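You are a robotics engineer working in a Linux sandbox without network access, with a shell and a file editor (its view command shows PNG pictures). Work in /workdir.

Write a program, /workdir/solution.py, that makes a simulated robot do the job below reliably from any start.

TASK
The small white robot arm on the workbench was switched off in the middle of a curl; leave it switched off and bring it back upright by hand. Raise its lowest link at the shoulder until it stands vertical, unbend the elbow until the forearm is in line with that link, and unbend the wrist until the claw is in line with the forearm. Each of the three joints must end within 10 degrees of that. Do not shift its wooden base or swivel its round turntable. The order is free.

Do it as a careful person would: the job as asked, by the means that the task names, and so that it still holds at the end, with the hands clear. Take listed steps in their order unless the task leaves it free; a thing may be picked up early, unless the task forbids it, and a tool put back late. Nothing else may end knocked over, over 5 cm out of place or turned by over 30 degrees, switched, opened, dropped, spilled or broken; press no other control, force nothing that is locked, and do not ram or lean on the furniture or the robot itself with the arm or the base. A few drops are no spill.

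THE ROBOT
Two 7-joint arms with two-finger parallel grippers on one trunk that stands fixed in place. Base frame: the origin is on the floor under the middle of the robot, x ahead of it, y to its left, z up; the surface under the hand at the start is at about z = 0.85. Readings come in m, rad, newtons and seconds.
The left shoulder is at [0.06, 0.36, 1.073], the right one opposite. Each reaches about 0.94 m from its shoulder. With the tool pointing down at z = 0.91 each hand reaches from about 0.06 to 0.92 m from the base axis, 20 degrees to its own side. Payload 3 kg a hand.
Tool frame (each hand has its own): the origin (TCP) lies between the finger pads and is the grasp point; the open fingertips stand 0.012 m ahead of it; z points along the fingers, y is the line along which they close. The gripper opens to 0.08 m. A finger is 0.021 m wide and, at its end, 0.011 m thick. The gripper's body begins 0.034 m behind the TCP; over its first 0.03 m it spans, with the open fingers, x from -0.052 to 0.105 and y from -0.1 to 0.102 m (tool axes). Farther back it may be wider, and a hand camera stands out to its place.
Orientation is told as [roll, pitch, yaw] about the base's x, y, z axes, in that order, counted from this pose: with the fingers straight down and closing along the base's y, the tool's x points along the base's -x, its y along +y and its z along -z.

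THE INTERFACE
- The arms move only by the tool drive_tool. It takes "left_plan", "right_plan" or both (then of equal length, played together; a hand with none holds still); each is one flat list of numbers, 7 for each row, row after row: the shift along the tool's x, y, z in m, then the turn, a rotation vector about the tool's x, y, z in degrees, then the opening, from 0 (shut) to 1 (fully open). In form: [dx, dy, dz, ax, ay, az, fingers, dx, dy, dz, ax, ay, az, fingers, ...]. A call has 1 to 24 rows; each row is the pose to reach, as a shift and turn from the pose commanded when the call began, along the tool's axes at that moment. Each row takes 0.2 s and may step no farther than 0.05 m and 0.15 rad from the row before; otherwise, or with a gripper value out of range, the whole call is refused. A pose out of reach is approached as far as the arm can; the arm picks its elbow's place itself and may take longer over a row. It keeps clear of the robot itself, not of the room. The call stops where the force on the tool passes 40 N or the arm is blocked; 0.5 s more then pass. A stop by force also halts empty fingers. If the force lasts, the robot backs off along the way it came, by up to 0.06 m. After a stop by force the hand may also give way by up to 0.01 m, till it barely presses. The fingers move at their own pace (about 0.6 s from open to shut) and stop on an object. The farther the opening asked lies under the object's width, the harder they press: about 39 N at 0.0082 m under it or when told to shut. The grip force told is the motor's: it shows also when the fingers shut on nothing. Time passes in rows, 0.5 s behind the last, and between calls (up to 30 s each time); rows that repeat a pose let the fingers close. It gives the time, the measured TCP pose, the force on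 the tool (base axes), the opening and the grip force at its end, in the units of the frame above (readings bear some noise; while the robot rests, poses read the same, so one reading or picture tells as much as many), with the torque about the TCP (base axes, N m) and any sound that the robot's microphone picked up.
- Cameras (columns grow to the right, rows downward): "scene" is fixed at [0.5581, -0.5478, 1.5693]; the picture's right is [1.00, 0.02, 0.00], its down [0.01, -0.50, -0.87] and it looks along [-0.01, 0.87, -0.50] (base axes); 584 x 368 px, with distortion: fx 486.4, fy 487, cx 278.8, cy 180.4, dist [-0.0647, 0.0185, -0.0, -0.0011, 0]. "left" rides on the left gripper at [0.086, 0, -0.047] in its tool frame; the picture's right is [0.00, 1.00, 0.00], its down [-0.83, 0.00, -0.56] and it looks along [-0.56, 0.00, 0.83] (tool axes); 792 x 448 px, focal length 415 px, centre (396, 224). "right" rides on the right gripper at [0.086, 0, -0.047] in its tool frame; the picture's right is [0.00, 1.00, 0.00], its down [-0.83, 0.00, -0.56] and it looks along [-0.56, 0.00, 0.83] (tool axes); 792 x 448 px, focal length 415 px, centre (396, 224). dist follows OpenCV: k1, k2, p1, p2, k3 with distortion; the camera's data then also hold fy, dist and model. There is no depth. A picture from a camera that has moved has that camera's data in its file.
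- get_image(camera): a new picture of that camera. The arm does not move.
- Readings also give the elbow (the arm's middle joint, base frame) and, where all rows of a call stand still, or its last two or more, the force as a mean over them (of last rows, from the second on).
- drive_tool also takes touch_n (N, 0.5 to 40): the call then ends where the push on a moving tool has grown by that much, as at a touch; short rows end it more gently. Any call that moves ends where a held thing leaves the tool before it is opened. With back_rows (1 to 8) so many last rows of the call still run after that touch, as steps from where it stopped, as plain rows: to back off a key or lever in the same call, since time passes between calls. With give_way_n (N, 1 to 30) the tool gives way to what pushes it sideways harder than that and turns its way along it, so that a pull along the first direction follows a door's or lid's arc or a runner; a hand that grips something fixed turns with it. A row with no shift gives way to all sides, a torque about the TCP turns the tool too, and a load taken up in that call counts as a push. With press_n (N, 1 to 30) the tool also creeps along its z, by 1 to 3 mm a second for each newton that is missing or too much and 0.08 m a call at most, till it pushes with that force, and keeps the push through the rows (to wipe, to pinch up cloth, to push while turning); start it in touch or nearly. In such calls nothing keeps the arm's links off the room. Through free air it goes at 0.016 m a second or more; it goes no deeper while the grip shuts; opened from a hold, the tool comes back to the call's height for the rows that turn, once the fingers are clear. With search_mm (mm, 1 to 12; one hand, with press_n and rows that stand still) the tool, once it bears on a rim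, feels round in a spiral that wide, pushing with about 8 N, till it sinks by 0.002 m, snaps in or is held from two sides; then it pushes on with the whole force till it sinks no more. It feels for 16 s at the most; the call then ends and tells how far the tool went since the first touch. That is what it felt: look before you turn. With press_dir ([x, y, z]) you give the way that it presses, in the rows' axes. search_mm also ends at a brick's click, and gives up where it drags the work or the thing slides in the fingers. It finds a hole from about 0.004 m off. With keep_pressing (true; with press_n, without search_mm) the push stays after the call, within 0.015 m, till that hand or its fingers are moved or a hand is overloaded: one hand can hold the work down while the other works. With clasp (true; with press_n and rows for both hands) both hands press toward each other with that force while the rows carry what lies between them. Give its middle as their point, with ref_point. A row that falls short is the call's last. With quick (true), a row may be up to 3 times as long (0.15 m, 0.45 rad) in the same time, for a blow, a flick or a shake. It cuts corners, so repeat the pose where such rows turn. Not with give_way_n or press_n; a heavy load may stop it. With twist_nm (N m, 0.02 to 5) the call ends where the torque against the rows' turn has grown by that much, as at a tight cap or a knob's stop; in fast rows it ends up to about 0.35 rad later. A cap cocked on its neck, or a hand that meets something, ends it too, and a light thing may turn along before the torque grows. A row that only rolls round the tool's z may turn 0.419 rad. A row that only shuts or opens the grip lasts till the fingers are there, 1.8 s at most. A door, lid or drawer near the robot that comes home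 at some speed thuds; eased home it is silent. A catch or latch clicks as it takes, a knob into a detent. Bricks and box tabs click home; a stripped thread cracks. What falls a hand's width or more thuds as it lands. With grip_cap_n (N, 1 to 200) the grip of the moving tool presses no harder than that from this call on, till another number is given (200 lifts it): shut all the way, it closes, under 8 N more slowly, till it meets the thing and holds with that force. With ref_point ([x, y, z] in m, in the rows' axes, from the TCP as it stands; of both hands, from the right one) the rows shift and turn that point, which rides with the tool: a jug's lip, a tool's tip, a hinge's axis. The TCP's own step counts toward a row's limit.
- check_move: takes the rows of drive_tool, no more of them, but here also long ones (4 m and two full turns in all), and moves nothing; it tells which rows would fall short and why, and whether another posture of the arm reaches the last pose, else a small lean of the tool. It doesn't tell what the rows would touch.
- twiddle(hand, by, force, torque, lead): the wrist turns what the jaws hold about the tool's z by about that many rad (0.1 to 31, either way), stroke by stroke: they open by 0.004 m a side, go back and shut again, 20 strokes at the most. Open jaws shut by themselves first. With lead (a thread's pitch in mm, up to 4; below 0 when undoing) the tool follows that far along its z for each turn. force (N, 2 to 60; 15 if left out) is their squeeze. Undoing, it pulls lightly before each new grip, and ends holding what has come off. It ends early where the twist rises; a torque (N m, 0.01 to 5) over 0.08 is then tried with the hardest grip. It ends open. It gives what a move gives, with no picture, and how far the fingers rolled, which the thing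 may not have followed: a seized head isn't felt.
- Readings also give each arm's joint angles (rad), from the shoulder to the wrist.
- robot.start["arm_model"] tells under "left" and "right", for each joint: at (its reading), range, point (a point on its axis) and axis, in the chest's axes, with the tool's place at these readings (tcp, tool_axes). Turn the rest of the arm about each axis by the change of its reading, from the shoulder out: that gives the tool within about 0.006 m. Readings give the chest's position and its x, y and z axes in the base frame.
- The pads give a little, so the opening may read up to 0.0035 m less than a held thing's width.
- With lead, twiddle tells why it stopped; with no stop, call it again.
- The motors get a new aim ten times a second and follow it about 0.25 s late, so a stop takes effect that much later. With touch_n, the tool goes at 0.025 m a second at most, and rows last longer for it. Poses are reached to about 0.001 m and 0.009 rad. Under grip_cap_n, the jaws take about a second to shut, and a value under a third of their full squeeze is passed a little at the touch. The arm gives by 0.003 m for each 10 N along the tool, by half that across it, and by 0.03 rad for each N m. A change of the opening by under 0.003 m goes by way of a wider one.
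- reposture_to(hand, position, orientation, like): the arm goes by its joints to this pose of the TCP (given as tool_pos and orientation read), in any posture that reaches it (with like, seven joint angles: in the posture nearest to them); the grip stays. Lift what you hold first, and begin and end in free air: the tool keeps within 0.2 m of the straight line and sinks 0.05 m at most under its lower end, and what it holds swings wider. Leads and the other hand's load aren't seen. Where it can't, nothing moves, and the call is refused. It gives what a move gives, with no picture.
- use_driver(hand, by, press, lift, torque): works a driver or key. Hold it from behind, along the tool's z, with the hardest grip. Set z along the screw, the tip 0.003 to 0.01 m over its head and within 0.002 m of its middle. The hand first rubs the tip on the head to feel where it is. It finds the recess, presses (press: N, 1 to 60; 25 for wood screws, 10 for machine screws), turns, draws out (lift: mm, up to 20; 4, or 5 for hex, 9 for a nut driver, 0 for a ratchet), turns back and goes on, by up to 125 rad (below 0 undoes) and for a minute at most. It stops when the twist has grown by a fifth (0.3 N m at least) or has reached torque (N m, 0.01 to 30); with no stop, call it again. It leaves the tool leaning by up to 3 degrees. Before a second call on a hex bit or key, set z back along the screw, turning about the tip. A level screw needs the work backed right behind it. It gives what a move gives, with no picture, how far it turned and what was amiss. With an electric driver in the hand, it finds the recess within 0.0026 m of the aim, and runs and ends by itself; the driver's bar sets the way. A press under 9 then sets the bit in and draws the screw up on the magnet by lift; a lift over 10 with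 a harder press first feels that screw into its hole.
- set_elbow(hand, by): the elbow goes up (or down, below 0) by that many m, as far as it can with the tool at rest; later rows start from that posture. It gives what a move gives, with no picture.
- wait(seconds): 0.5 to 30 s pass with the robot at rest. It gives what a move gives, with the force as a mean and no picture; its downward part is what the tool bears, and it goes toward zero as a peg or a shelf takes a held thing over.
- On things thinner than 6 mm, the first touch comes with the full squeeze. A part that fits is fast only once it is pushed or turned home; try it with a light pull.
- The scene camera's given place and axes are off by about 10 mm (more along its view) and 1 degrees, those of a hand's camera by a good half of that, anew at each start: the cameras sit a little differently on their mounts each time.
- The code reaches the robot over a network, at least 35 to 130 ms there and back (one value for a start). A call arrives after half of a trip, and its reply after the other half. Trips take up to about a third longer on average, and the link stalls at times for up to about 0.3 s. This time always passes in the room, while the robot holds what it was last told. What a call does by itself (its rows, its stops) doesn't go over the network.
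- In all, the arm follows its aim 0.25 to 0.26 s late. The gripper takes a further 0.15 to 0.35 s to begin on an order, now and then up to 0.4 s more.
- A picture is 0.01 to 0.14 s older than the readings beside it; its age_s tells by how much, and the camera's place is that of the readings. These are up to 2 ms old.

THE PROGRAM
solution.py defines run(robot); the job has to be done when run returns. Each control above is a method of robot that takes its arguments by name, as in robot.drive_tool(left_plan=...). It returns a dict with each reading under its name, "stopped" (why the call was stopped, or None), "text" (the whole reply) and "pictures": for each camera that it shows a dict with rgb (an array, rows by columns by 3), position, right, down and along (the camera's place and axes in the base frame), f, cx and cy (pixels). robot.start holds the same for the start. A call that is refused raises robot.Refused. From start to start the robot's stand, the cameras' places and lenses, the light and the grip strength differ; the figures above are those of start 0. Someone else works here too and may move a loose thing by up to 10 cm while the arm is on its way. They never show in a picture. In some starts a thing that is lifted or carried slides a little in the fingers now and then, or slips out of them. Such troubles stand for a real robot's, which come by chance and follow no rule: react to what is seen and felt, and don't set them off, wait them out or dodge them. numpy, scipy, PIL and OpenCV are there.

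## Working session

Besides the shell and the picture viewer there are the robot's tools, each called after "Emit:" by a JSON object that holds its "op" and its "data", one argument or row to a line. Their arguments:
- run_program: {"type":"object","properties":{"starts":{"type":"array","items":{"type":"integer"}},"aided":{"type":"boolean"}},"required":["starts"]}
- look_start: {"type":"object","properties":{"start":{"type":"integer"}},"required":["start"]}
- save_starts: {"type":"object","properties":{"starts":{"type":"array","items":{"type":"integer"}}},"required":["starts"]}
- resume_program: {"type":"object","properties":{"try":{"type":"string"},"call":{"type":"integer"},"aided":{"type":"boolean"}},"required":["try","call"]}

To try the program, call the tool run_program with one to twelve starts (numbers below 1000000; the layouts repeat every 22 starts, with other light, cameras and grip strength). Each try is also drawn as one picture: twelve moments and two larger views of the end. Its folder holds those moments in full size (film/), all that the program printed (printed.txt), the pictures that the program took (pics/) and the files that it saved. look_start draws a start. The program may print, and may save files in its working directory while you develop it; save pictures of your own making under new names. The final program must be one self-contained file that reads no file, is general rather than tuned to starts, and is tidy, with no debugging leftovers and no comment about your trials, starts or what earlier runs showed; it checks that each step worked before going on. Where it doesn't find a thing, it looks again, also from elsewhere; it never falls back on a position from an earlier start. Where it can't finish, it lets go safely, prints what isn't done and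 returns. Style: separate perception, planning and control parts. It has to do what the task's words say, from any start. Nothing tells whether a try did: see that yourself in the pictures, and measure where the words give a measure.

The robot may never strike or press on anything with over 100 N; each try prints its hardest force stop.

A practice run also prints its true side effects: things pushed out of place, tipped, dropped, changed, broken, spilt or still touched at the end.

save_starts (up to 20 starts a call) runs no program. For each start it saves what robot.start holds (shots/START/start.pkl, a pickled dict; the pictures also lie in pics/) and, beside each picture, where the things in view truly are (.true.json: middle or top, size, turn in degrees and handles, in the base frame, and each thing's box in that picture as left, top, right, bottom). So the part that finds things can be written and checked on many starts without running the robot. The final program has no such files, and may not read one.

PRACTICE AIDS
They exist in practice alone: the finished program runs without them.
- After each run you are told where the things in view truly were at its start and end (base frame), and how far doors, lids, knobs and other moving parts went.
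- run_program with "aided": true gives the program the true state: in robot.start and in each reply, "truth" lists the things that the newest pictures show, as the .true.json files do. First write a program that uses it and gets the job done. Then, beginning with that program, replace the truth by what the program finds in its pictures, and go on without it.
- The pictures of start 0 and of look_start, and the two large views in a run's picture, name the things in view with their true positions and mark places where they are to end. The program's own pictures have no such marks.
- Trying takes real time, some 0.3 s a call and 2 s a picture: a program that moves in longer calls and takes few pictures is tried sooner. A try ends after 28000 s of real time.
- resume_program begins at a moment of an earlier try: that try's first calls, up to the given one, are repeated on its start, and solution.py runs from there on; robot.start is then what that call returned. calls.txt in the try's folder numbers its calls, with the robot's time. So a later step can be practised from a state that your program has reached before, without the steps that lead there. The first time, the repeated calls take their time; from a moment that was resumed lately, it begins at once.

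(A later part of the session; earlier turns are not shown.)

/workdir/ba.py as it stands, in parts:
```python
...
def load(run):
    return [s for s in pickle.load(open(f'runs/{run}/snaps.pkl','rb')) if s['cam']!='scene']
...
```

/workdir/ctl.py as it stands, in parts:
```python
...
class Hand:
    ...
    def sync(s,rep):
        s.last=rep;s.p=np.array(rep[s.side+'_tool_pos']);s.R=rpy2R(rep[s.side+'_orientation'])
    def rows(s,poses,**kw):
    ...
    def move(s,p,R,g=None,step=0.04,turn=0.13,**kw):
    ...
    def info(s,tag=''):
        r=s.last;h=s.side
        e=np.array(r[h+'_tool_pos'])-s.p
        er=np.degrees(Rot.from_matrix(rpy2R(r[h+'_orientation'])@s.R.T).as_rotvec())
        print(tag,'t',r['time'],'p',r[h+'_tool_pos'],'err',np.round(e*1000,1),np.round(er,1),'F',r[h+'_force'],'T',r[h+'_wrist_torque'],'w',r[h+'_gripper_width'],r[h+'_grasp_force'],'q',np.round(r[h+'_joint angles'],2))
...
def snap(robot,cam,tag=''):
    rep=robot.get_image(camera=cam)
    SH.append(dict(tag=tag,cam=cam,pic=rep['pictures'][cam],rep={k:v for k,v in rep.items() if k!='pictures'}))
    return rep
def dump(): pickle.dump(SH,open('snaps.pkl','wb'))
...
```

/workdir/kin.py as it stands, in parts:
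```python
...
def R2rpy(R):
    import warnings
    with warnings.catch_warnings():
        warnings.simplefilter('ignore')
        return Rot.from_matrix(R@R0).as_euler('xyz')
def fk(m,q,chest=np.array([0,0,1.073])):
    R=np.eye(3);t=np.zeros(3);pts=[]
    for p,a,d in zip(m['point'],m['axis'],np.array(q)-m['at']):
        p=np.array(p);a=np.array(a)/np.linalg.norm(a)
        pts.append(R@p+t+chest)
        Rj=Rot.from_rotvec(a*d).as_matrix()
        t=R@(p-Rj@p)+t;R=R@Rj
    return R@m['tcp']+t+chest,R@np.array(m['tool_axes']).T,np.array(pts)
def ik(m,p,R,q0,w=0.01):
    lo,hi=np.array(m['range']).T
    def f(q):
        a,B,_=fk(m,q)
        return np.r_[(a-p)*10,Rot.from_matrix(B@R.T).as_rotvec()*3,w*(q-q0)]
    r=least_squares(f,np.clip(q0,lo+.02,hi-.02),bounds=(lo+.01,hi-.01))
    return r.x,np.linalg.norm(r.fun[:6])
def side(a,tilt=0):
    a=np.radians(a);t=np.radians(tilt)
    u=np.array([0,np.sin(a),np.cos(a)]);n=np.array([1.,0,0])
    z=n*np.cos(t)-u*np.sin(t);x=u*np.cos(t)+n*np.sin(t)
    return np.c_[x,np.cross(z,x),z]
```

View /workdir/v/a.jpg

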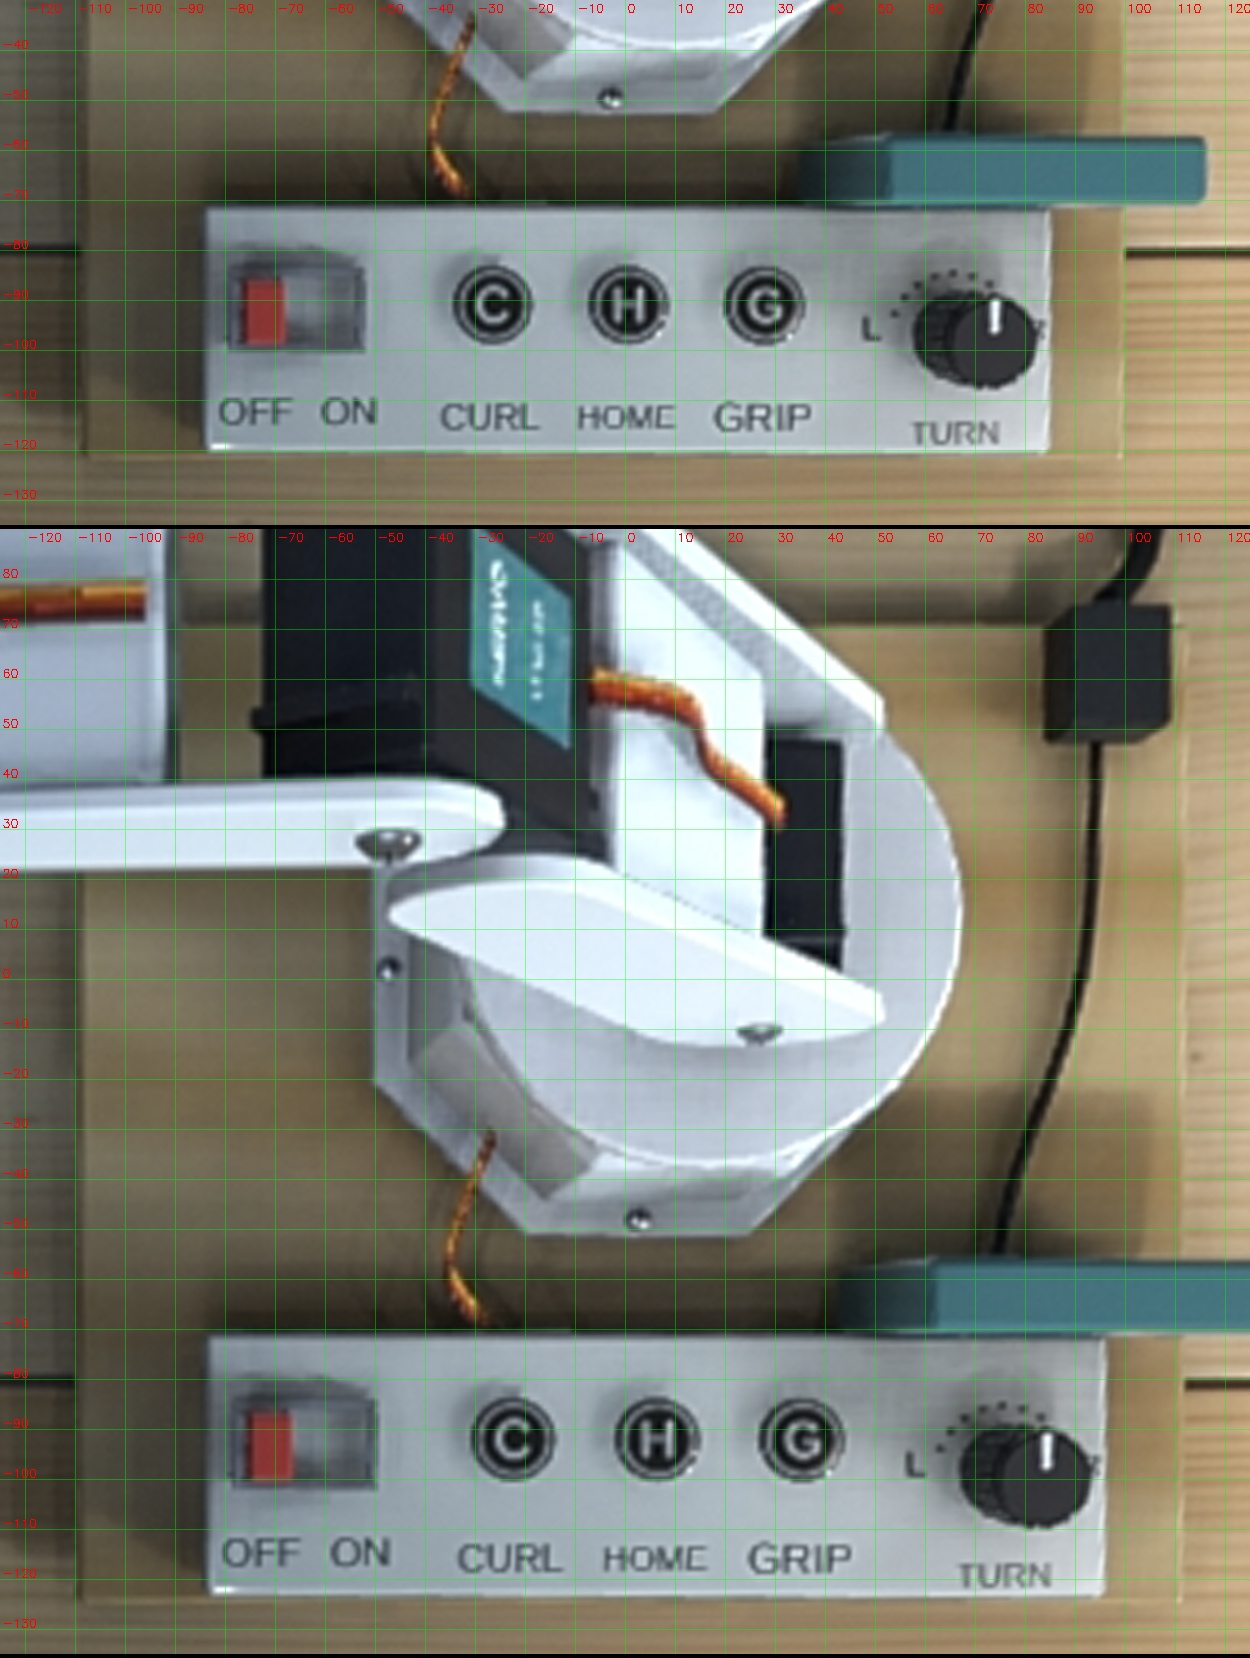

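```bash
cd /workdir; cat > t2.py <<'E'
from kin import *
import pickle
np.set_printoptions(precision=2,suppress=True,linewidth=160)
d=pickle.load(open('shots/2/start.pkl','rb'))
C=Rot.from_matrix(np.array([[0,1,0],[-0.8266,0,-0.5628],[-0.5628,0,0.8266]])).as_matrix()
def view(t,psi,dist,el,az,roll):
    el,az,roll=np.radians([el,az,roll]);az+=psi
    a=np.array([np.cos(el)*np.cos(az),np.cos(el)*np.sin(az),-np.sin(el)])
    r=np.cross(a,[0,0,1]);r/=np.linalg.norm(r)
    K=np.c_[r,np.cross(a,r),a]@Rot.from_rotvec([0,0,-roll]).as_matrix()
    R=K@C
    return t-dist*a-R@[0.086,0,-0.047],R
def U(a): a=np.radians(a);return np.array([0,np.sin(a),np.cos(a)])
def poses(x,y,psi):
    Z=Rot.from_euler('z',psi).as_matrix();S=np.array([x,y,0.945])
    c=S+Z@[0,0.07,0.05]
    P=[view(c+Z@[-0.03,-0.03,-0.03],psi,0.40,45,0,0),view(c,psi,0.33,25,-5,-35),view(c,psi,0.33,28,0,45),view(c,psi,0.33,30,-25,0)]
    for piv,u,A in [(0,.078,(35,0)),(.12,.045,(60,0)),(.225,.027,(50,0))]:
        for a in A: P.append((S+Z@(piv*U(0)+u*U(a)+[-0.018,0,0]),Z@side(a)))
    c=S+[0,0,0.16]
    P+=[view(c,psi,0.36,28,0,0),view(c,psi,0.33,28,0,45)]
    return P
if __name__=='__main__':
  for h,q0 in [('right',[0.9,0.25,-0.3,2.1,-2.3,0.9,-0.9]),('left',[1.0,0.34,-0.31,1.97,-2.19,0.91,-0.14])]:
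    m=d['arm_model'][h];lo,hi=np.array(m['range']).T
    q=np.array(q0)
    for p,R in poses(0.67,-0.06,0):
        q,e=ik(m,p,R,q);print(h,p,R[:,2],q,round(e,3),'%.2f'%np.min(np.minimum(q-lo,hi-q)),fk(m,q)[2][4])
    for x,y,psi in [(.67,-.11,0),(.67,-.01,0),(.67,-.21,0),(.67,.09,0),(.57,-.11,0),(.77,-.11,0),(.77,-.01,0),(.67,-.11,.35),(.67,-.01,-.35)]:
        q=np.array(q0);M=[]
        for p,R in poses(x,y,psi):
            q,e=ik(m,p,R,q);M.append(np.min(np.minimum(q-lo,hi-q)) if e<.01 else -e)
        print(h,x,y,psi,np.array(M))
E
python3 t2.py
```

```text
right [ 0.39 -0.02  1.15] [ 0.98  0.   -0.19] [ 1.14 -0.45 -0.03  2.63 -1.69  1.1  -0.98] 0.0 0.40 [ 0.19 -0.09  1.24]
right [0.44 0.06 1.06] [ 0.91 -0.4   0.07] [ 1.25  0.27 -0.03  2.16 -1.56  1.66 -0.16] 0.0 0.88 [0.22 0.09 1.12]
right [ 0.44 -0.02  1.08] [ 0.92  0.4  -0.04] [ 0.97 -0.29 -0.13  2.7  -2.58  0.9  -1.08] 0.0 0.28 [ 0.27 -0.13  1.17]
right [0.46 0.11 1.08] [ 0.9  -0.42  0.07] [ 1.18  0.4   0.05  1.94 -1.58  1.7  -0.8 ] 0.0 1.10 [0.24 0.14 1.12]
right [ 0.65 -0.02  1.01] [1. 0. 0.] [ 0.88  0.37 -0.22  2.1  -2.32  1.02 -1.02] 0.0 0.54 [ 0.44 -0.05  1.09]
right [ 0.65 -0.06  1.02] [1. 0. 0.] [ 0.8   0.28 -0.2   2.2  -2.41  1.   -0.38] 0.0 0.46 [ 0.44 -0.09  1.1 ]
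right [ 0.65 -0.02  1.09] [1. 0. 0.] [ 0.89  0.22 -0.25  2.11 -2.29  0.92 -1.59] 0.0 0.57 [ 0.44 -0.07  1.16]
right [ 0.65 -0.06  1.11] [1. 0. 0.] [ 0.82  0.12 -0.24  2.17 -2.35  0.88 -0.54] 0.0 0.51 [ 0.44 -0.11  1.19]
right [ 0.65 -0.04  1.19] [1. 0. 0.] [ 0.84  0.04 -0.24  2.08 -2.23  0.78 -1.6 ] 0.0 0.63 [ 0.44 -0.1   1.25]
right [ 0.65 -0.06  1.2 ] [1. 0. 0.] [ 0.82  0.   -0.26  2.11 -2.26  0.76 -0.73] 0.0 0.61 [ 0.44 -0.12  1.26]
right [ 0.41 -0.06  1.19] [0.99 0.   0.11] [ 0.96 -0.53  0.08  2.72 -1.97  1.19 -0.83] 0.0 0.31 [ 0.2  -0.12  1.23]
right [ 0.44 -0.09  1.19] [ 0.92  0.4  -0.04] [ 0.78 -0.65 -0.15  2.69 -2.6   0.52 -1.23] 0.0 0.26 [ 0.27 -0.22  1.27]
right 0.67 -0.11 0 [0.28 0.72 0.17 0.92 0.44 0.35 0.47 0.4  0.53 0.5  0.2  0.1 ]
right 0.67 -0.01 0 [0.54 1.05 0.38 1.2  0.64 0.56 0.67 0.61 0.73 0.7  0.44 0.39]
right 0.67 -0.21 0 [ 0.06  0.43 -0.18  0.62  0.26  0.13  0.24  0.16  0.3   0.27  0.01  0.01]
right 0.67 0.09 0 [0.84 1.09 0.54 0.9  0.81 0.73 0.85 0.79 0.9  0.87 0.72 0.57]
right 0.57 -0.11 0 [0.17 0.64 0.02 0.83 0.55 0.46 0.55 0.49 0.58 0.56 0.06 0.03]
right 0.77 -0.11 0 [ 0.47  0.88 -0.07  1.1   0.47  0.34  0.49  0.38  0.52  0.47  0.4   0.01]
right 0.77 -0.01 0 [0.7  1.2  0.19 1.09 0.61 0.51 0.66 0.58 0.73 0.69 0.62 0.13]
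right 0.67 -0.11 0.35 [ 0.12  0.24 -0.06  0.01 -0.28 -0.42 -0.18 -0.27  0.01  0.05  0.06  0.01]
right 0.67 -0.01 -0.35 [1.08 0.85 0.79 0.51 1.04 0.99 1.06 1.02 1.08 1.07 0.92 0.62]
left [ 0.39 -0.02  1.15] [ 0.98  0.   -0.19] [ 1.21 -0.33 -0.04  2.53 -1.66  1.15 -0.97] 0.0 0.51 [0.19 0.05 1.24]
left [0.44 0.06 1.06] [ 0.91 -0.4   0.07] [ 1.   -0.31 -0.21  2.83 -2.71  1.09 -0.85] 0.0 0.15 [0.25 0.17 1.13]
left [ 0.44 -0.02  1.08] [ 0.92  0.4  -0.04] [ 1.18  0.12 -0.    2.27 -1.53  1.55 -0.08] 0.0 0.76 [ 0.23 -0.05  1.15]
left [0.46 0.11 1.08] [ 0.9  -0.42  0.07] [-0.3  -0.67  1.04  2.83 -2.85  0.85  0.37] 0.042 0.01 [0.25 0.17 1.14]
left [ 0.65 -0.02  1.01] [1. 0. 0.] [ 0.03  0.53  0.74  2.08 -2.46  1.27 -0.07] 0.0 0.41 [0.44 0.04 1.08]
left [ 0.65 -0.06  1.02] [1. 0. 0.] [ 0.17  0.55  0.67  1.97 -2.38  1.26 -0.73] 0.0 0.48 [ 0.44 -0.    1.09]
left [ 0.65 -0.02  1.09] [1. 0. 0.] [-0.06  0.39  0.84  2.06 -2.35  1.15  0.28] 0.0 0.51 [0.45 0.04 1.15]
left [ 0.65 -0.06  1.11] [1. 0. 0.] [ 0.09  0.4   0.75  1.95 -2.28  1.13 -0.84] 0.0 0.59 [0.44 0.01 1.17]
left [ 0.65 -0.04  1.19] [1. 0. 0.] [-0.04  0.24  0.83  1.94 -2.18  0.99 -0.04] 0.0 0.68 [0.45 0.03 1.24]
left [ 0.65 -0.06  1.2 ] [1. 0. 0.] [ 0.05  0.27  0.77  1.89 -2.15  1.   -0.96] 0.0 0.71 [0.44 0.01 1.25]
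left [ 0.41 -0.06  1.19] [0.99 0.   0.11] [ 0.29 -0.28  0.85  2.4  -1.79  1.17 -0.81] 0.0 0.64 [0.2  0.   1.23]
left [ 0.44 -0.09  1.19] [ 0.92  0.4  -0.04] [ 0.46  0.18  0.83  1.99 -1.59  1.73 -0.34] 0.0 1.04 [ 0.22 -0.1   1.25]
left 0.67 -0.11 0 [0.65 0.26 0.92 0.07 0.65 0.74 0.71 0.8  0.84 0.89 0.78 1.22]
left 0.67 -0.01 0 [ 0.38  0.01  0.62 -0.21  0.59  0.18  0.65  0.31  0.53  0.22  0.13 -0.71]
left 0.67 -0.21 0 [0.97 0.43 1.24 0.28 0.79 0.87 0.84 0.92 0.95 1.   1.02 1.14]
left 0.67 0.09 0 [ 0.14 -0.12  0.01 -0.19  0.18  0.01  0.16  0.01  0.18  0.01  0.05 -0.25]
left 0.57 -0.11 0 [0.58 0.15 0.84 0.05 0.75 0.82 0.8  0.87 0.91 0.94 0.7  1.15]
left 0.77 -0.11 0 [ 0.8   0.07  1.08 -0.11  0.73  0.71  0.91  0.88  1.01  1.01  0.91  1.3 ]
left 0.77 -0.01 0 [ 0.56 -0.15  0.79 -0.26  0.17  0.02  0.42  0.08  0.4   0.03  0.01 -0.59]
left 0.67 -0.11 0.35 [1.22 0.62 1.07 0.45 1.09 1.03 1.11 1.15 1.16 1.19 1.23 0.8 ]
left 0.67 -0.01 -0.35 [ 0.25 -0.3   0.01 -0.14 -0.25 -0.09 -0.06  0.01  0.14  0.2  -0.06  0.25]
```

```bash
cd /workdir; cat > e5.py <<'E'
C_MOUNT=Rot.from_matrix(np.array([[0,1,0],[-0.8266,0,-0.5628],[-0.5628,0,0.8266]])).as_matrix()
def U(a): a=np.radians(a);return np.array([0,np.sin(a),np.cos(a)])
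def tool(roll,az=0,pitch=0): return Rot.from_euler('ZY',[az,pitch],degrees=True).as_matrix()@side(roll)
def view(t,dist,roll,az=0,pitch=0):
    R=tool(roll,az,pitch);return t-dist*(R@C_MOUNT[2])-R@[0.086,0,-0.047],R
def run(robot):
    T={t['name']:t for t in robot.start['truth']}
    S=np.array(T['upper arm link']['pivot']);y=S[1]
    name='right' if y+0.03>0 else 'left';other='left' if name=='right' else 'right';sg=1 if name=='left' else -1
    H=Hand(robot,name);L=Hand(robot,other)
    def shot(tag):
        H.rows([(H.p,H.R,H.open)]*2);rep=snap(robot,name,tag);H.info(tag)
        T.update({t['name']:t for t in rep['truth']})
    L.move([0.38,-sg*0.42,1.30],L.R);L.info('park')
    H.move([0.42,sg*0.1,1.33],H.R)
    p=np.array([0.42,0,1.30]);R=tool(0,0,22)
    rep=robot.reposture_to(hand=name,position=list(p),orientation=list(R2rpy(R)),like=[1.1,-0.3,0,2.3,-1.7,0.9,-0.9])
    H.sync(rep);shot('lookout')
    c=S+[0,0.07,0.05];ex=np.array([1.,0,0])
    for v in [view(c+[-.03,-.03,-.03],.38,0,0,10),view(c,.32,-35),view(c,.30,10,sg*25,-5),view(c,.32,50)]:
        H.move(*v);shot('survey')
    for k,(nm,u,d) in enumerate([('upper arm link',0.078,-0.018),('forearm link',0.045,-0.015),('wrist link',0.027,-0.006)]):
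        qs=[T[n]['now'] for n in ('upper arm link','forearm link','wrist link')]
        piv=np.array(T[nm]['pivot'])+d*ex;a0=sum(qs[:k+1]);a1=a0-qs[k]
        H.move(piv+u*U(a0)-0.07*ex,side(a0),g=0.75);shot('pre')
        if k==0:
            plan=[]
            for p,R in [(piv+u*U(a0),side(a0)),(piv+u*U(a1),side(a1)),(piv+ex*0.6,side(a1))]:
                plan+=[*(H.R.T@(p-H.p)),*np.degrees(Rot.from_matrix(H.R.T@R).as_rotvec()),1]
            for n in (14,21):
                r=robot.check_move(**{name+'_plan':[float(v) for v in plan[:n]]});print({a:b for a,b in r.items() if a!='truth'})
        H.move(piv+u*U(a0),side(a0),step=0.01,touch_n=2.0);H.info('at')
        H.rows([(H.p,H.R,0.0)]*3,grip_cap_n=22);H.rows([(H.p,H.R,0.0)]*2);H.info('shut')
        n=int(np.ceil(qs[k]/5))
        A=np.linspace(a0,a1,n*2+1)[1:].reshape(n,2)
        o=np.zeros(3);lead=[1.5,0.5,0.3][k]
        for i,seg in enumerate(A):
            F=H.R.T@H.last[name+'_force']
            o+=F*[0.07e-3,0,0.12e-3];lead+=np.degrees(-F[1]*u*0.03)*1.0
            rep=H.rows([(piv+u*U(a)+side(a)@o,side(a-lead),0.0) for a in list(seg)+[seg[-1]]*2])
            print('   ',np.round(H.R.T@H.last[name+'_force'],1),round(lead,1),np.round(o*1000,1))
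            if rep['stopped']: break
        H.rows([(H.p,H.R,0.75)]*3);H.info('open')
        H.move(H.p-0.07*ex,H.R,step=0.02)
        c=S+[0,[0.05,0.04,0][k],[0.11,0.13,0.15][k]]
        for v in [view(c,.34,0,0,-5),view(c,.32,50)]:
            H.move(*v,g=1);shot('check')
    dump()
E
cat kin.py ctl.py e5.py > solution.py
```

```text
(no output)
```

Emit:
{"op": "run_program", "data": {
  "starts": [4,6,9,11],
  "aided": true
}}

```text
start 4: the program ran to its end; ended at 121 s after 92 calls; force stops 0; side effects: none; picture: runs/007_start4/film.png
truly, at the start (base frame, m): upper arm link middle [0.67, -0.071, 1.0], turned to 35.0 degrees (shut -90.0, open 90.0); forearm link middle [0.67, 0.011, 1.039], turned to 60.0 degrees (shut -75.0, open 105.0); wrist link middle [0.671, 0.078, 1.013], turned to 50.0 degrees (shut -90.0, open 90.0); claw finger middle [0.659, 0.096, 0.987], slid to 0.0 (shut 0.0, open 0.017)
truly, at the end (base frame, m): upper arm link middle [0.67, -0.108, 1.012], turned to 1.2 degrees (shut -90.0, open 90.0); forearm link middle [0.67, -0.103, 1.117], turned to 3.6 degrees (shut -75.0, open 105.0); wrist link middle [0.671, -0.096, 1.195], turned to -0.2 degrees (shut -90.0, open 90.0); claw finger middle [0.659, -0.094, 1.227], slid to 0.0 (shut 0.0, open 0.017); arm power switch middle [0.578, -0.037, 0.89], slid to 0.0 (shut 0.0, open 0.014); curl key middle [0.579, -0.083, 0.884], slid to -0.0 (shut 0.0, open 0.002); home key middle [0.579, -0.11, 0.884], slid to -0.0 (shut 0.0, open 0.002); grip key middle [0.579, -0.137, 0.884], slid to -0.0 (shut 0.0, open 0.002); turn dial middle [0.573, -0.175, 0.893], turned to 0.0 degrees (shut -70.0, open 70.0); arm turntable middle [0.67, -0.11, 0.923],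 turned to -0.0 degrees (shut -135.0, open 135.0); white robot arm middle [0.642, -0.11, 0.881], turned -90.0 degrees; long nylon spacer middle [0.864, 0.087, 1.197], turned -90.0 degrees
truly, parts that move: upper arm link turns from -90 (shut) to 90 (open) degrees: 35 at the start, 0.2 to 36.4 on the way, 1.2 at the end; forearm link turns from -75 (shut) to 105 (open) degrees: 60 at the start, 3.5 to 62.1 on the way, 3.6 at the end; wrist link turns from -90 (shut) to 90 (open) degrees: 50 at the start, -0.2 to 51.3 on the way, -0.2 at the end; claw finger slides from 0 (shut) to 17 (open) mm: 0 at the start, 0 to 0 on the way, 0 at the end; arm power switch slides from 0 (shut) to 14 (open) mm: 0 at the start, 0 to 0 on the way, 0 at the end; curl key slides from 0 (shut) to 2 (open) mm: -0 at the start, -0 to -0 on the way, -0 at the end; home key slides from 0 (shut) to 2 (open) mm: -0 at the start, -0 to -0 on the way, -0 at the end; grip key slides from 0 (shut) to 2 (open) mm: -0 at the start, -0 to -0 on the way, -0 at the end
]
    [1.6 1.5 0. ] 0.1 [0.2 0.  0. ]
    [ 1.7  2.4 -1.7] -0.1 [0.3 0.  0. ]
    [ 2.5  2.4 -0.5] -0.3 [ 0.4  0.  -0.2]
    [ 3.4  2.2 -0.5] -0.4 [ 0.6  0.  -0.2]
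    [2.  0.6 1.6] -0.6 [ 0.8  0.  -0.3]
    [2.3 1.4 0.2] -0.6 [ 1.   0.  -0.1]
    [2.2 1.7 0.3] -0.8 [ 1.1  0.  -0.1]
    [ 2.9  2.  -1.4] -0.9 [ 1.3  0.  -0. ]
    [ 4.   0.8 -1.4] -1.0 [ 1.5  0.  -0.2]
    [ 1.4  1.  -0.2] -1.1 [ 1.8  0.  -0.4]
    [0.1 0.5 0.4] -1.2 [ 1.9  0.  -0.4]
open t 79.6 p [0.6546, -0.1047, 1.1122] err [-0.   1.3  0.3] [-0.1  0.2  0.3] F [0.8, -0.1, 0.1] T [-0.01, 0.0, 0.01] w 0.0599 0.1 q [ 1.32  0.48 -0.61  1.77 -1.93  0.79 -0.67]
check t 83.5 p [0.4272, -0.0683, 1.1598] err [-0.5  1.7  0.2] [0.1 0.2 0.3] F [0.1, -0.4, 0.6] T [0.01, 0.0, -0.01] w 0.0798 0.1 q [ 1.65 -0.1  -0.47  2.38 -1.92  1.37 -0.81]
check t 86.7 p [0.4518, 0.0026, 1.1356] err [-0.7  0.5  0.1] [0.2 0.1 0.1] F [-0.6, 0.0, -1.0] T [0.03, -0.02, -0.01] w 0.0798 0.1 q [ 1.63 -0.27 -0.58  2.54 -2.02  1.3   0.07]
pre t 89.8 p [0.5927, -0.0761, 1.1831] err [-1.3  1.6 -2.2] [-0.   0.3  0. ] F [0.4, -0.2, -0.2] T [0.0, 0.05, 0.02] w 0.0595 0.1 q [ 1.55  0.18 -0.75  1.99 -1.95  0.88  0.13]
at t 93.3 p [0.6629, -0.0767, 1.185] err [-1.1  1.  -0.3] [-0.   0.3  0. ] F [-0.4, -0.1, 0.2] T [0.03, -0.03, 0.02] w 0.0595 0.1 q [ 1.4   0.36 -0.75  1.78 -1.92  0.7   0.16]
shut t 97.4 p [0.6628, -0.0767, 1.1855] err [-1.2  1.   0.2] [ 0.1  0.1 -0.1] F [0.0, -0.1, 1.2] T [-0.02, 0.08, 0.01] w 0.0215 17.7 q [ 1.4   0.36 -0.75  1.78 -1.92  0.7   0.16]
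    [ 0.8  2.4 -0.6] 0.3 [0. 0. 0.]
    [ 0.7  1.4 -2. ] 0.1 [ 0.1  0.  -0.1]
    [ 3.1  2.4 -2.4] 0.1 [ 0.1  0.  -0.3]
    [ 2.7  1.2 -3. ] -0.0 [ 0.4  0.  -0.6]
    [3.  1.8 0.5] -0.1 [ 0.6  0.  -1. ]
    [ 2.1  0.5 -2.3] -0.2 [ 0.8  0.  -0.9]
    [1.4 0.6 0.5] -0.2 [ 0.9  0.  -1.2]
    [-1.   0.3 -0.4] -0.2 [ 1.   0.  -1.1]
    [-3.1 -1.4  0.4] -0.2 [ 0.9  0.  -1.2]
    [-0.2 -0.   0.7] -0.2 [ 0.7  0.  -1.1]
    [-0.2  0.1 -0.8] -0.2 [ 0.7  0.  -1. ]
open t 114.3 p [0.6629, -0.096, 1.1975] err [-0.1  1.9 -0.1] [-0.1  0.1  0.2] F [0.6, 0.3, 0.3] T [0.01, 0.03, 0.02] w 0.0599 0.0 q [ 1.44  0.41 -0.8   1.72 -1.84  0.68 -0.79]
check t 118.3 p [0.4284, -0.1093, 1.1791] err [ 0.7  0.7 -0.5] [0.1 0.2 0. ] F [0.1, -0.4, 0.2] T [0.01, 0.02, 0.04] w 0.0796 0.2 q [ 1.78 -0.01 -0.57  2.24 -1.88  1.34 -0.86]
check t 121.3 p [0.4521, -0.037, 1.1547] err [-0.4  0.9 -0.8] [-0.   0.2  0.2] F [-0.1, -0.2, 0.4] T [0.03, 0.0, 0.0] w 0.0796 0.0 q [ 1.8  -0.2  -0.7   2.42 -1.96  1.3   0.02]

start 6: the program ran to its end; ended at 116 s after 92 calls; force stops 0; side effects: none; picture: runs/007_start6/film.png
truly, at the start (base frame, m): upper arm link middle [0.67, 0.028, 1.0], turned to 35.0 degrees (shut -90.0, open 90.0); forearm link middle [0.67, 0.111, 1.039], turned to 60.0 degrees (shut -75.0, open 105.0); wrist link middle [0.671, 0.178, 1.013], turned to 50.0 degrees (shut -90.0, open 90.0); long nylon spacer middle [0.864, 0.187, 1.197], turned -90.0 degrees; small parts bin middle [0.924, 0.305, 1.183], turned -90.0 degrees; hex bolt middle [0.888, 0.175, 1.186], turned 88.0 degrees; claw finger middle [0.659, 0.196, 0.987], slid to 0.0 (shut 0.0, open 0.017); large parts bin middle [0.907, 0.175, 1.211], turned -90.0 degrees; hex bolt middle [0.912, 0.176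, 1.187], turned -95.0 degrees; hex bolt middle [0.934, 0.174, 1.187], turned 93.0 degrees; large parts bin middle [0.907, 0.543, 1.168], turned -90.0 degrees; hex nut middle [0.904, 0.439, 1.064], turned 12.0 degrees; hex nut middle [0.92, 0.44, 1.073], turned 63.0 degrees; small parts bin middle [0.927, 0.433, 1.087], turned -90.0 degrees; hex nut middle [0.923, 0.427, 1.065], turned -5.0 degrees; hex nut middle [0.937, 0.426, 1.074], turned 46.0 degrees
truly, at the end (base frame, m): upper arm link middle [0.67, -0.01, 1.012], turned to 0.2 degrees (shut -90.0, open 90.0); forearm link middle [0.67, -0.008, 1.117], turned to 1.9 degrees (shut -75.0, open 105.0); wrist link middle [0.671, -0.005, 1.196], turned to -0.9 degrees (shut -90.0, open 90.0); claw finger middle [0.659, -0.004, 1.227], slid to 0.0 (shut 0.0, open 0.017); arm power switch middle [0.578, 0.063, 0.89], slid to 0.0 (shut 0.0, open 0.014); curl key middle [0.579, 0.017, 0.884], slid to -0.0 (shut 0.0, open 0.002); home key middle [0.579, -0.01, 0.884], slid to -0.0 (shut 0.0, open 0.002); grip key middle [0.579, -0.037, 0.884], slid to -0.0 (shut 0.0, open 0.002); turn dial middle [0.573, -0.075, 0.893], turned to 0.0 degrees (shut -70.0, open 70.0); arm turntable middle [0.67, -0.01, 0.923], turned to -0.0 degrees (shut -135.0, open 135.0); white robot arm middle [0.643, -0.01, 0.881], turned -90.0 degrees; long nylon spacer middle [0.864, 0.187, 1.197], turned -90.0 degrees
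truly, parts that move: upper arm link turns from -90 (shut) to 90 (open) degrees: 35 at the start, 0 to 35 on the way, 0.2 at the end; forearm link turns from -75 (shut) to 105 (open) degrees: 60 at the start, 1.8 to 60.4 on the way, 1.9 at the end; wrist link turns from -90 (shut) to 90 (open) degrees: 50 at the start, -0.9 to 51.2 on the way, -0.9 at the end; claw finger slides from 0 (shut) to 17 (open) mm: 0 at the start, 0 to 0 on the way, 0 at the end; turn dial turns from -70 (shut) to 70 (open) degrees: 0 at the start, 0 to 0 on the way, 0 at the end; arm power switch slides from 0 (shut) to 14 (open) mm: 0 at the start, 0 to 0 on the way, 0 at the end; home key slides from 0 (shut) to 2 (open) mm: -0 at the start, -0 to -0 on the way, -0 at the end; curl key slides from 0 (shut) to 2 (open) mm: -0 at the start, -0 to -0 on the way, -0 at the end
2]
    [ 0.4 -0.8 -2.1] 0.5 [ 0.   0.  -0.3]
    [ 0.2  1.7 -0.4] 0.5 [ 0.   0.  -0.5]
    [ 0.2  2.  -0.9] 0.4 [ 0.1  0.  -0.6]
    [-1.2 -0.3  1.2] 0.3 [ 0.1  0.  -0.7]
    [-0.8  1.1 -0.9] 0.3 [-0.   0.  -0.6]
    [1.1 1.8 0.4] 0.2 [-0.1  0.  -0.7]
    [-0.9  1.3  1.7] 0.1 [ 0.   0.  -0.6]
    [0.6 0.9 0.9] -0.0 [-0.1  0.  -0.4]
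    [1.8 0.3 0.6] -0.1 [-0.   0.  -0.3]
    [ 2.5  1.2 -0.1] -0.1 [ 0.1  0.  -0.2]
    [ 1.4  1.1 -0.1] -0.2 [ 0.3  0.  -0.2]
open t 75.3 p [0.6547, -0.0084, 1.1101] err [-0.1  0.1 -0.2] [0.1 0.2 0. ] F [0.5, -0.2, 0.3] T [0.02, 0.0, -0.01] w 0.0594 0.1 q [ 0.98  0.21 -0.34  2.06 -2.24  0.87 -0.6 ]
check t 79.2 p [0.4278, 0.0295, 1.159] err [ 0.1 -0.5 -0.6] [-0.1  0.1  0. ] F [0.5, 0.1, -0.6] T [0.0, 0.03, 0.03] w 0.0796 0.1 q [ 1.27 -0.19 -0.14  2.49 -1.96  1.33 -0.78]
check t 82.1 p [0.4531, 0.1024, 1.136] err [0.6 0.3 0.5] [ 0.3  0.3 -0. ] F [0.3, -0.1, 0.2] T [0.02, 0.0, 0.01] w 0.0796 0.1 q [ 1.24  0.04 -0.1   2.24 -1.86  1.24 -1.68]
pre t 85.3 p [0.5944, 0.0161, 1.1858] err [ 0.4  0.5 -0.4] [ 0.3 -0.1 -0.4] F [-0.7, -0.8, -0.2] T [0.0, -0.02, 0.03] w 0.0594 0.0 q [ 1.02  0.01 -0.26  2.14 -2.09  0.93 -1.73]
at t 88.7 p [0.6641, 0.0148, 1.1853] err [ 0.1 -0.8 -0.9] [ 0.2 -0.1 -0.4] F [-0.5, -0.3, -0.9] T [0.01, 0.01, 0.02] w 0.0594 0.1 q [ 0.94  0.17 -0.3   1.94 -2.12  0.8  -1.7 ]
shut t 92.4 p [0.6644, 0.0147, 1.1855] err [ 0.4 -0.9 -0.7] [ 0.2 -0.1 -0.2] F [0.5, -0.1, -0.3] T [0.02, 0.0, 0.08] w 0.0216 21.8 q [ 0.94  0.17 -0.3   1.94 -2.13  0.8  -1.7 ]
    [ 0.3 -0.4  1. ] 0.3 [-0.   0.   0.1]
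    [-3.2 -2.2 -0.1] 0.3 [0.  0.  0.2]
    [-3.9 -2.2 -0.3] 0.4 [-0.2  0.   0.2]
    [-1.  -0.5  0.4] 0.5 [-0.5  0.   0.1]
    [-0.2  0.4  0.1] 0.6 [-0.6  0.   0.2]
    [0.5 0.1 0.8] 0.5 [-0.6  0.   0.2]
    [ 0.4 -0.3  0.1] 0.5 [-0.5  0.   0.3]
    [0.7 0.5 0.4] 0.5 [-0.5  0.   0.3]
    [ 0.7 -0.6 -1.7] 0.5 [-0.5  0.   0.3]
    [-0.7 -1.  -2.7] 0.5 [-0.4  0.   0.1]
    [-0.1  0.7  2.2] 0.6 [-0.5  0.  -0.2]
open t 108.7 p [0.6641, -0.0052, 1.196] err [ 0.3 -0.1 -0.5] [ 0.2 -0.  -0. ] F [-0.2, 0.2, -0.6] T [-0.01, 0.0, 0.03] w 0.0596 0.0 q [ 0.88  0.12 -0.26  1.97 -2.16  0.78 -0.8 ]
check t 112.5 p [0.4275, -0.0095, 1.1799] err [-0.2  0.5  0.3] [ 0.3  0.1 -0.1] F [0.6, -0.2, -0.1] T [0.01, 0.0, 0.02] w 0.0797 0.2 q [ 1.14 -0.33 -0.06  2.58 -1.97  1.27 -0.81]
check t 115.5 p [0.4523, 0.0625, 1.156] err [-0.2  0.4  0.5] [ 0.2  0.3 -0.1] F [-0.2, 0.0, 0.0] T [0.01, -0.02, -0.01] w 0.0797 0.1 q [ 1.1  -0.09 -0.01  2.35 -1.88  1.21 -1.7 ]

start 9: the program ran to its end; ended at 123 s after 92 calls; force stops 0; side effects: none; picture: runs/007_start9/film.png
truly, at the start (base frame, m): upper arm link middle [0.67, 0.029, 1.0], turned to 35.0 degrees (shut -90.0, open 90.0); forearm link middle [0.67, 0.111, 1.039], turned to 60.0 degrees (shut -75.0, open 105.0); wrist link middle [0.671, 0.178, 1.013], turned to 50.0 degrees (shut -90.0, open 90.0); claw finger middle [0.659, 0.196, 0.987], slid to 0.0 (shut 0.0, open 0.017); long nylon spacer middle [0.864, 0.187, 1.197], turned -90.0 degrees; hex bolt middle [0.888, 0.175, 1.186], turned 88.0 degrees; turn dial middle [0.573, -0.075, 0.893], turned to 0.0 degrees (shut -70.0, open 70.0)
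truly, at the end (base frame, m): upper arm link middle [0.67, -0.01, 1.012], turned to -0.0 degrees (shut -90.0, open 90.0); forearm link middle [0.67, -0.009, 1.117], turned to 1.4 degrees (shut -75.0, open 105.0); wrist link middle [0.671, -0.007, 1.196], turned to -1.0 degrees (shut -90.0, open 90.0); claw finger middle [0.659, -0.007, 1.227], slid to 0.0 (shut 0.0, open 0.017); arm power switch middle [0.578, 0.063, 0.89], slid to -0.0 (shut 0.0, open 0.014); curl key middle [0.579, 0.017, 0.884], slid to -0.0 (shut 0.0, open 0.002); home key middle [0.579, -0.01, 0.884], slid to -0.0 (shut 0.0, open 0.002); grip key middle [0.579, -0.037, 0.884], slid to -0.0 (shut 0.0, open 0.002); turn dial middle [0.573, -0.075, 0.893], turned to -0.0 degrees (shut -70.0, open 70.0); arm turntable middle [0.67, -0.01, 0.923], turned to 0.0 degrees (shut -135.0, open 135.0); white robot arm middle [0.642, -0.01, 0.881], turned -90.0 degrees; long nylon spacer middle [0.864, 0.187, 1.197], turned -90.0 degrees
truly, parts that move: upper arm link turns from -90 (shut) to 90 (open) degrees: 35 at the start, -0.2 to 35.1 on the way, -0 at the end; forearm link turns from -75 (shut) to 105 (open) degrees: 60 at the start, 1.4 to 60.4 on the way, 1.4 at the end; wrist link turns from -90 (shut) to 90 (open) degrees: 50 at the start, -1 to 51.2 on the way, -1 at the end; claw finger slides from 0 (shut) to 17 (open) mm: 0 at the start, 0 to 0 on the way, 0 at the end; turn dial turns from -70 (shut) to 70 (open) degrees: 0 at the start, 0 to 0 on the way, -0 at the end; arm power switch slides from 0 (shut) to 14 (open) mm: 0 at the start, 0 to 0 on the way, -0 at the end; home key slides from 0 (shut) to 2 (open) mm: -0 at the start, -0 to -0 on the way, -0 at the end; curl key slides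 from 0 (shut) to 2 (open) mm: -0 at the start, -0 to -0 on the way, -0 at the end
  0.  0.1]
    [-2.8 -0.5 -1.7] 0.4 [-0.  0. -0.]
    [-3.7 -0.9 -0.4] 0.5 [-0.2  0.  -0.3]
    [-1.6 -1.8 -2.6] 0.6 [-0.5  0.  -0.3]
    [-0.3  2.8 -0.9] 0.7 [-0.6  0.  -0.6]
    [0.3 0.4 0.6] 0.5 [-0.6  0.  -0.7]
    [-0.9  1.7 -0.8] 0.5 [-0.6  0.  -0.6]
    [-0.4  0.4  0.9] 0.3 [-0.6  0.  -0.7]
    [1.1 1.  1.5] 0.3 [-0.7  0.  -0.6]
    [ 0.5  1.  -0.2] 0.2 [-0.6  0.  -0.5]
    [2.1 1.1 1. ] 0.1 [-0.6  0.  -0.5]
    [ 0.6 -0.8  1.2] 0.1 [-0.4  0.  -0.4]
open t 80.4 p [0.6548, -0.009, 1.1099] err [ 0.2 -0.4  0.3] [ 0.2 -0.1 -0.2] F [0.7, 0.6, 0.2] T [0.03, 0.01, 0.01] w 0.0596 0.0 q [ 0.98  0.21 -0.34  2.06 -2.24  0.88 -0.6 ]
check t 84.5 p [0.4269, 0.0301, 1.1607] err [-0.8  0.1  1.1] [ 0.3 -0.  -0.1] F [0.0, 0.4, 0.4] T [0.0, -0.03, 0.01] w 0.0796 0.0 q [ 1.26 -0.19 -0.13  2.49 -1.95  1.33 -0.78]
check t 87.8 p [0.4518, 0.102, 1.1359] err [-0.7 -0.1  0.4] [ 0.3 -0.1 -0.1] F [0.5, -0.1, -0.2] T [0.0, -0.02, 0.02] w 0.0796 0.1 q [ 1.23  0.04 -0.09  2.24 -1.86  1.25 -1.67]
pre t 91.2 p [0.592, 0.0127, 1.1868] err [-2.  -1.8  0.4] [ 0.1 -0.  -0. ] F [0.2, -0.7, 0.1] T [0.01, 0.02, -0.01] w 0.0602 0.0 q [ 1.01 -0.   -0.26  2.15 -2.09  0.92 -1.73]
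at t 94.8 p [0.6643, 0.0138, 1.1862] err [ 0.3 -0.7 -0.2] [ 0.1 -0.  -0. ] F [0.2, 0.4, -0.5] T [0.02, -0.01, 0.0] w 0.0602 0.0 q [ 0.94  0.17 -0.29  1.94 -2.13  0.79 -1.7 ]
shut t 98.0 p [0.6642, 0.0135, 1.1863] err [ 0.2 -1.  -0.1] [ 0.1 -0.  -0. ] F [-0.3, -1.0, 0.3] T [0.01, 0.02, 0.02] w 0.0218 19.6 q [ 0.94  0.17 -0.29  1.94 -2.13  0.79 -1.7 ]
    [-1.6 -2.8 -1. ] 0.3 [-0.  0. -0.]
    [-1.8 -2.2  2.3] 0.4 [-0.2  0.  -0.2]
    [-0.6 -1.   0.8] 0.5 [-0.3  0.   0.1]
    [-1.3  0.1 -0.6] 0.5 [-0.3  0.   0.2]
    [-3.5 -1.7 -0.5] 0.5 [-0.4  0.   0.1]
    [-1.4  0.1 -0.6] 0.6 [-0.7  0.   0.1]
    [0.6 0.8 2.1] 0.6 [-0.8  0.   0. ]
    [ 1.5 -0.   2. ] 0.6 [-0.7  0.   0.3]
    [ 1.1 -0.8 -0.9] 0.6 [-0.6  0.   0.5]
    [ 1.4 -0.5 -0.2] 0.6 [-0.5  0.   0.4]
    [-1. -0.  0.] 0.6 [-0.4  0.   0.4]
open t 115.9 p [0.6643, -0.0069, 1.1969] err [-0.1 -0.6  0.4] [0.5 0.1 0.1] F [1.3, 0.6, 0.2] T [0.0, 0.01, -0.01] w 0.0598 0.1 q [ 0.87  0.12 -0.25  1.97 -2.16  0.77 -0.79]
check t 119.9 p [0.4269, -0.0116, 1.18] err [-0.8 -1.6  0.4] [ 0.2  0.  -0. ] F [0.6, 0.6, 0.0] T [-0.04, -0.02, -0.03] w 0.0796 0.1 q [ 1.14 -0.34 -0.06  2.58 -1.97  1.27 -0.81]
check t 123.1 p [0.4524, 0.0617, 1.1558] err [-0.1 -0.4  0.3] [ 0.5 -0.1 -0.2] F [0.2, 0.1, -0.4] T [-0.04, 0.0, 0.01] w 0.0796 0.0 q [ 1.1  -0.09 -0.01  2.35 -1.89  1.21 -1.69]

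start 11: the program ran to its end; ended at 122 s after 92 calls; force stops 0; side effects: none; picture: runs/007_start11/film.png
truly, at the start (base frame, m): upper arm link middle [0.67, -0.021, 1.0], turned to 35.0 degrees (shut -90.0, open 90.0); forearm link middle [0.67, 0.061, 1.039], turned to 60.0 degrees (shut -75.0, open 105.0); wrist link middle [0.671, 0.128, 1.013], turned to 50.0 degrees (shut -90.0, open 90.0); claw finger middle [0.659, 0.146, 0.987], slid to 0.0 (shut 0.0, open 0.017); long nylon spacer middle [0.864, 0.137, 1.197], turned -90.0 degrees; large parts bin middle [0.907, 0.125, 1.211], turned -90.0 degrees; small parts bin middle [0.924, 0.256, 1.183], turned -90.0 degrees; turn dial middle [0.573, -0.125, 0.893], turned to 0.0 degrees (shut -70.0, open 70.0)
truly, at the end (base frame, m): upper arm link middle [0.67, -0.061, 1.012], turned to -1.0 degrees (shut -90.0, open 90.0); forearm link middle [0.67, -0.06, 1.117], turned to 2.8 degrees (shut -75.0, open 105.0); wrist link middle [0.671, -0.058, 1.196], turned to -0.3 degrees (shut -90.0, open 90.0); claw finger middle [0.659, -0.057, 1.227], slid to 0.0 (shut 0.0, open 0.017); arm power switch middle [0.578, 0.013, 0.89], slid to 0.0 (shut 0.0, open 0.014); curl key middle [0.579, -0.033, 0.884], slid to -0.0 (shut 0.0, open 0.002); home key middle [0.579, -0.06, 0.884], slid to -0.0 (shut 0.0, open 0.002); grip key middle [0.579, -0.087, 0.884], slid to -0.0 (shut 0.0, open 0.002); turn dial middle [0.573, -0.125, 0.893], turned to 0.0 degrees (shut -70.0, open 70.0); arm turntable middle [0.67, -0.06, 0.923], turned to 0.0 degrees (shut -135.0, open 135.0); white robot arm middle [0.643, -0.06, 0.881], turned -90.0 degrees; long nylon spacer middle [0.864, 0.137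, 1.197], turned -90.0 degrees
truly, parts that move: upper arm link turns from -90 (shut) to 90 (open) degrees: 35 at the start, -1.3 to 35.7 on the way, -1 at the end; forearm link turns from -75 (shut) to 105 (open) degrees: 60 at the start, 2.7 to 60.7 on the way, 2.8 at the end; wrist link turns from -90 (shut) to 90 (open) degrees: 50 at the start, -0.3 to 51.2 on the way, -0.3 at the end; claw finger slides from 0 (shut) to 17 (open) mm: 0 at the start, 0 to 0 on the way, 0 at the end; turn dial turns from -70 (shut) to 70 (open) degrees: 0 at the start, 0 to 0 on the way, 0 at the end; arm power switch slides from 0 (shut) to 14 (open) mm: 0 at the start, 0 to 0 on the way, 0 at the end; curl key slides from 0 (shut) to 2 (open) mm: -0 at the start, -0 to -0 on the way, -0 at the end; home key slides from 0 (shut) to 2 (open) mm: -0 at the start, -0 to -0 on the way, -0 at the end
 0.4 [0.  0.  0.1]
    [-0.  -1.3 -2.7] 0.3 [-0.1  0.   0.1]
    [ 0.   2.5 -0.6] 0.4 [-0.1  0.  -0.2]
    [ 1.5  2.3 -3.4] 0.2 [-0.1  0.  -0.3]
    [1.2 1.  1.1] 0.0 [ 0.   0.  -0.7]
    [1.2 1.9 1. ] -0.0 [ 0.1  0.  -0.6]
    [0.8 1.6 0.4] -0.2 [ 0.2  0.  -0.4]
    [-2.7 -0.3 -2.6] -0.3 [ 0.2  0.  -0.4]
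    [-0.  -1.  -1.2] -0.3 [ 0.1  0.  -0.7]
    [0.9 1.2 0.2] -0.2 [ 0.   0.  -0.8]
    [0.9 1.  0.1] -0.3 [ 0.1  0.  -0.8]
    [-0.7 -0.3  1.1] -0.4 [ 0.2  0.  -0.8]
open t 79.2 p [0.6529, -0.0611, 1.1097] err [-1.3 -1.1 -0.5] [0.  0.1 0. ] F [-0.3, 0.0, -0.1] T [-0.03, 0.04, -0.01] w 0.0599 0.1 q [ 1.4   0.42 -0.74  1.89 -2.03  0.77 -0.61]
check t 83.3 p [0.4253, -0.0186, 1.1614] err [-2.4  1.4  1.8] [-0.1  0.2 -0.1] F [0.3, -0.2, 0.2] T [-0.01, -0.02, 0.0] w 0.0797 0.1 q [ 1.72 -0.27 -0.57  2.53 -2.01  1.42 -0.82]
check t 86.6 p [0.4517, 0.053, 1.1338] err [-0.8  0.9 -1.7] [-0. -0. -0.] F [0.0, 0.5, 0.3] T [0.01, 0.0, 0.01] w 0.0797 0.1 q [ 1.68 -0.47 -0.7   2.68 -2.14  1.36  0.03]
pre t 89.4 p [0.5924, -0.0361, 1.1849] err [-1.6  1.4 -1.5] [ 0.2  0.1 -0.4] F [0.3, -1.1, 0.7] T [-0.05, 0.01, -0.03] w 0.0599 0.0 q [ 1.66  0.07 -0.88  2.1  -2.05  0.89  0.11]
at t 93.0 p [0.6633, -0.0388, 1.186] err [-0.7 -1.3 -0.4] [ 0.1  0.1 -0.4] F [-0.1, 0.6, 0.1] T [0.01, 0.0, -0.02] w 0.0599 0.0 q [ 1.53  0.33 -0.95  1.87 -2.    0.65  0.19]
shut t 96.7 p [0.6631, -0.0389, 1.1859] err [-0.9 -1.4 -0.5] [ 0.1  0.1 -0.4] F [0.0, -0.2, 0.3] T [-0.04, -0.1, -0.01] w 0.0217 20.4 q [ 1.53  0.33 -0.95  1.87 -2.    0.65  0.19]
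    [-0.1  1.2  0. ] 0.3 [0. 0. 0.]
    [-0.   1.2 -0.4] 0.2 [-0.  0.  0.]
    [-3.3 -3.   0.2] 0.2 [-0.  0. -0.]
    [ 0.7 -0.2  1.2] 0.3 [-0.2  0.  -0. ]
    [ 1.2  0.1 -0.2] 0.3 [-0.2  0.   0.1]
    [ 1.   2.  -1.7] 0.3 [-0.1  0.   0.1]
    [1.  0.7 2.6] 0.2 [-0.   0.  -0.1]
    [ 1.1 -0.5  2.4] 0.2 [0.  0.  0.2]
    [-2.4 -1.1  1.5] 0.2 [0.1 0.  0.5]
    [-4.2  0.2  0.8] 0.3 [-0.1  0.   0.7]
    [-0.7  0.5 -1.9] 0.3 [-0.4  0.   0.8]
open t 114.3 p [0.6639, -0.059, 1.196] err [-0.9 -0.7 -0.6] [-0.2  0.2  0.1] F [-0.1, -0.1, 0.4] T [-0.04, -0.03, 0.0] w 0.06 0.2 q [ 1.6   0.41 -1.03  1.8  -1.89  0.6  -0.75]
check t 118.5 p [0.4254, -0.0588, 1.1787] err [-2.3  1.2 -0.9] [-0. -0.  0.] F [-0.4, 0.2, 0.5] T [0.0, 0.0, -0.01] w 0.0799 0.2 q [ 2.   -0.22 -0.8   2.41 -1.98  1.45 -0.87]
check t 121.6 p [0.4504, 0.0111, 1.1542] err [-2.1 -1.  -1.3] [-0.  -0.1  0. ] F [0.5, 0.7, 0.6] T [0.0, 0.02, 0.02] w 0.0799 0.2 q [ 1.98 -0.47 -0.89  2.58 -2.11  1.46 -0.05]
```

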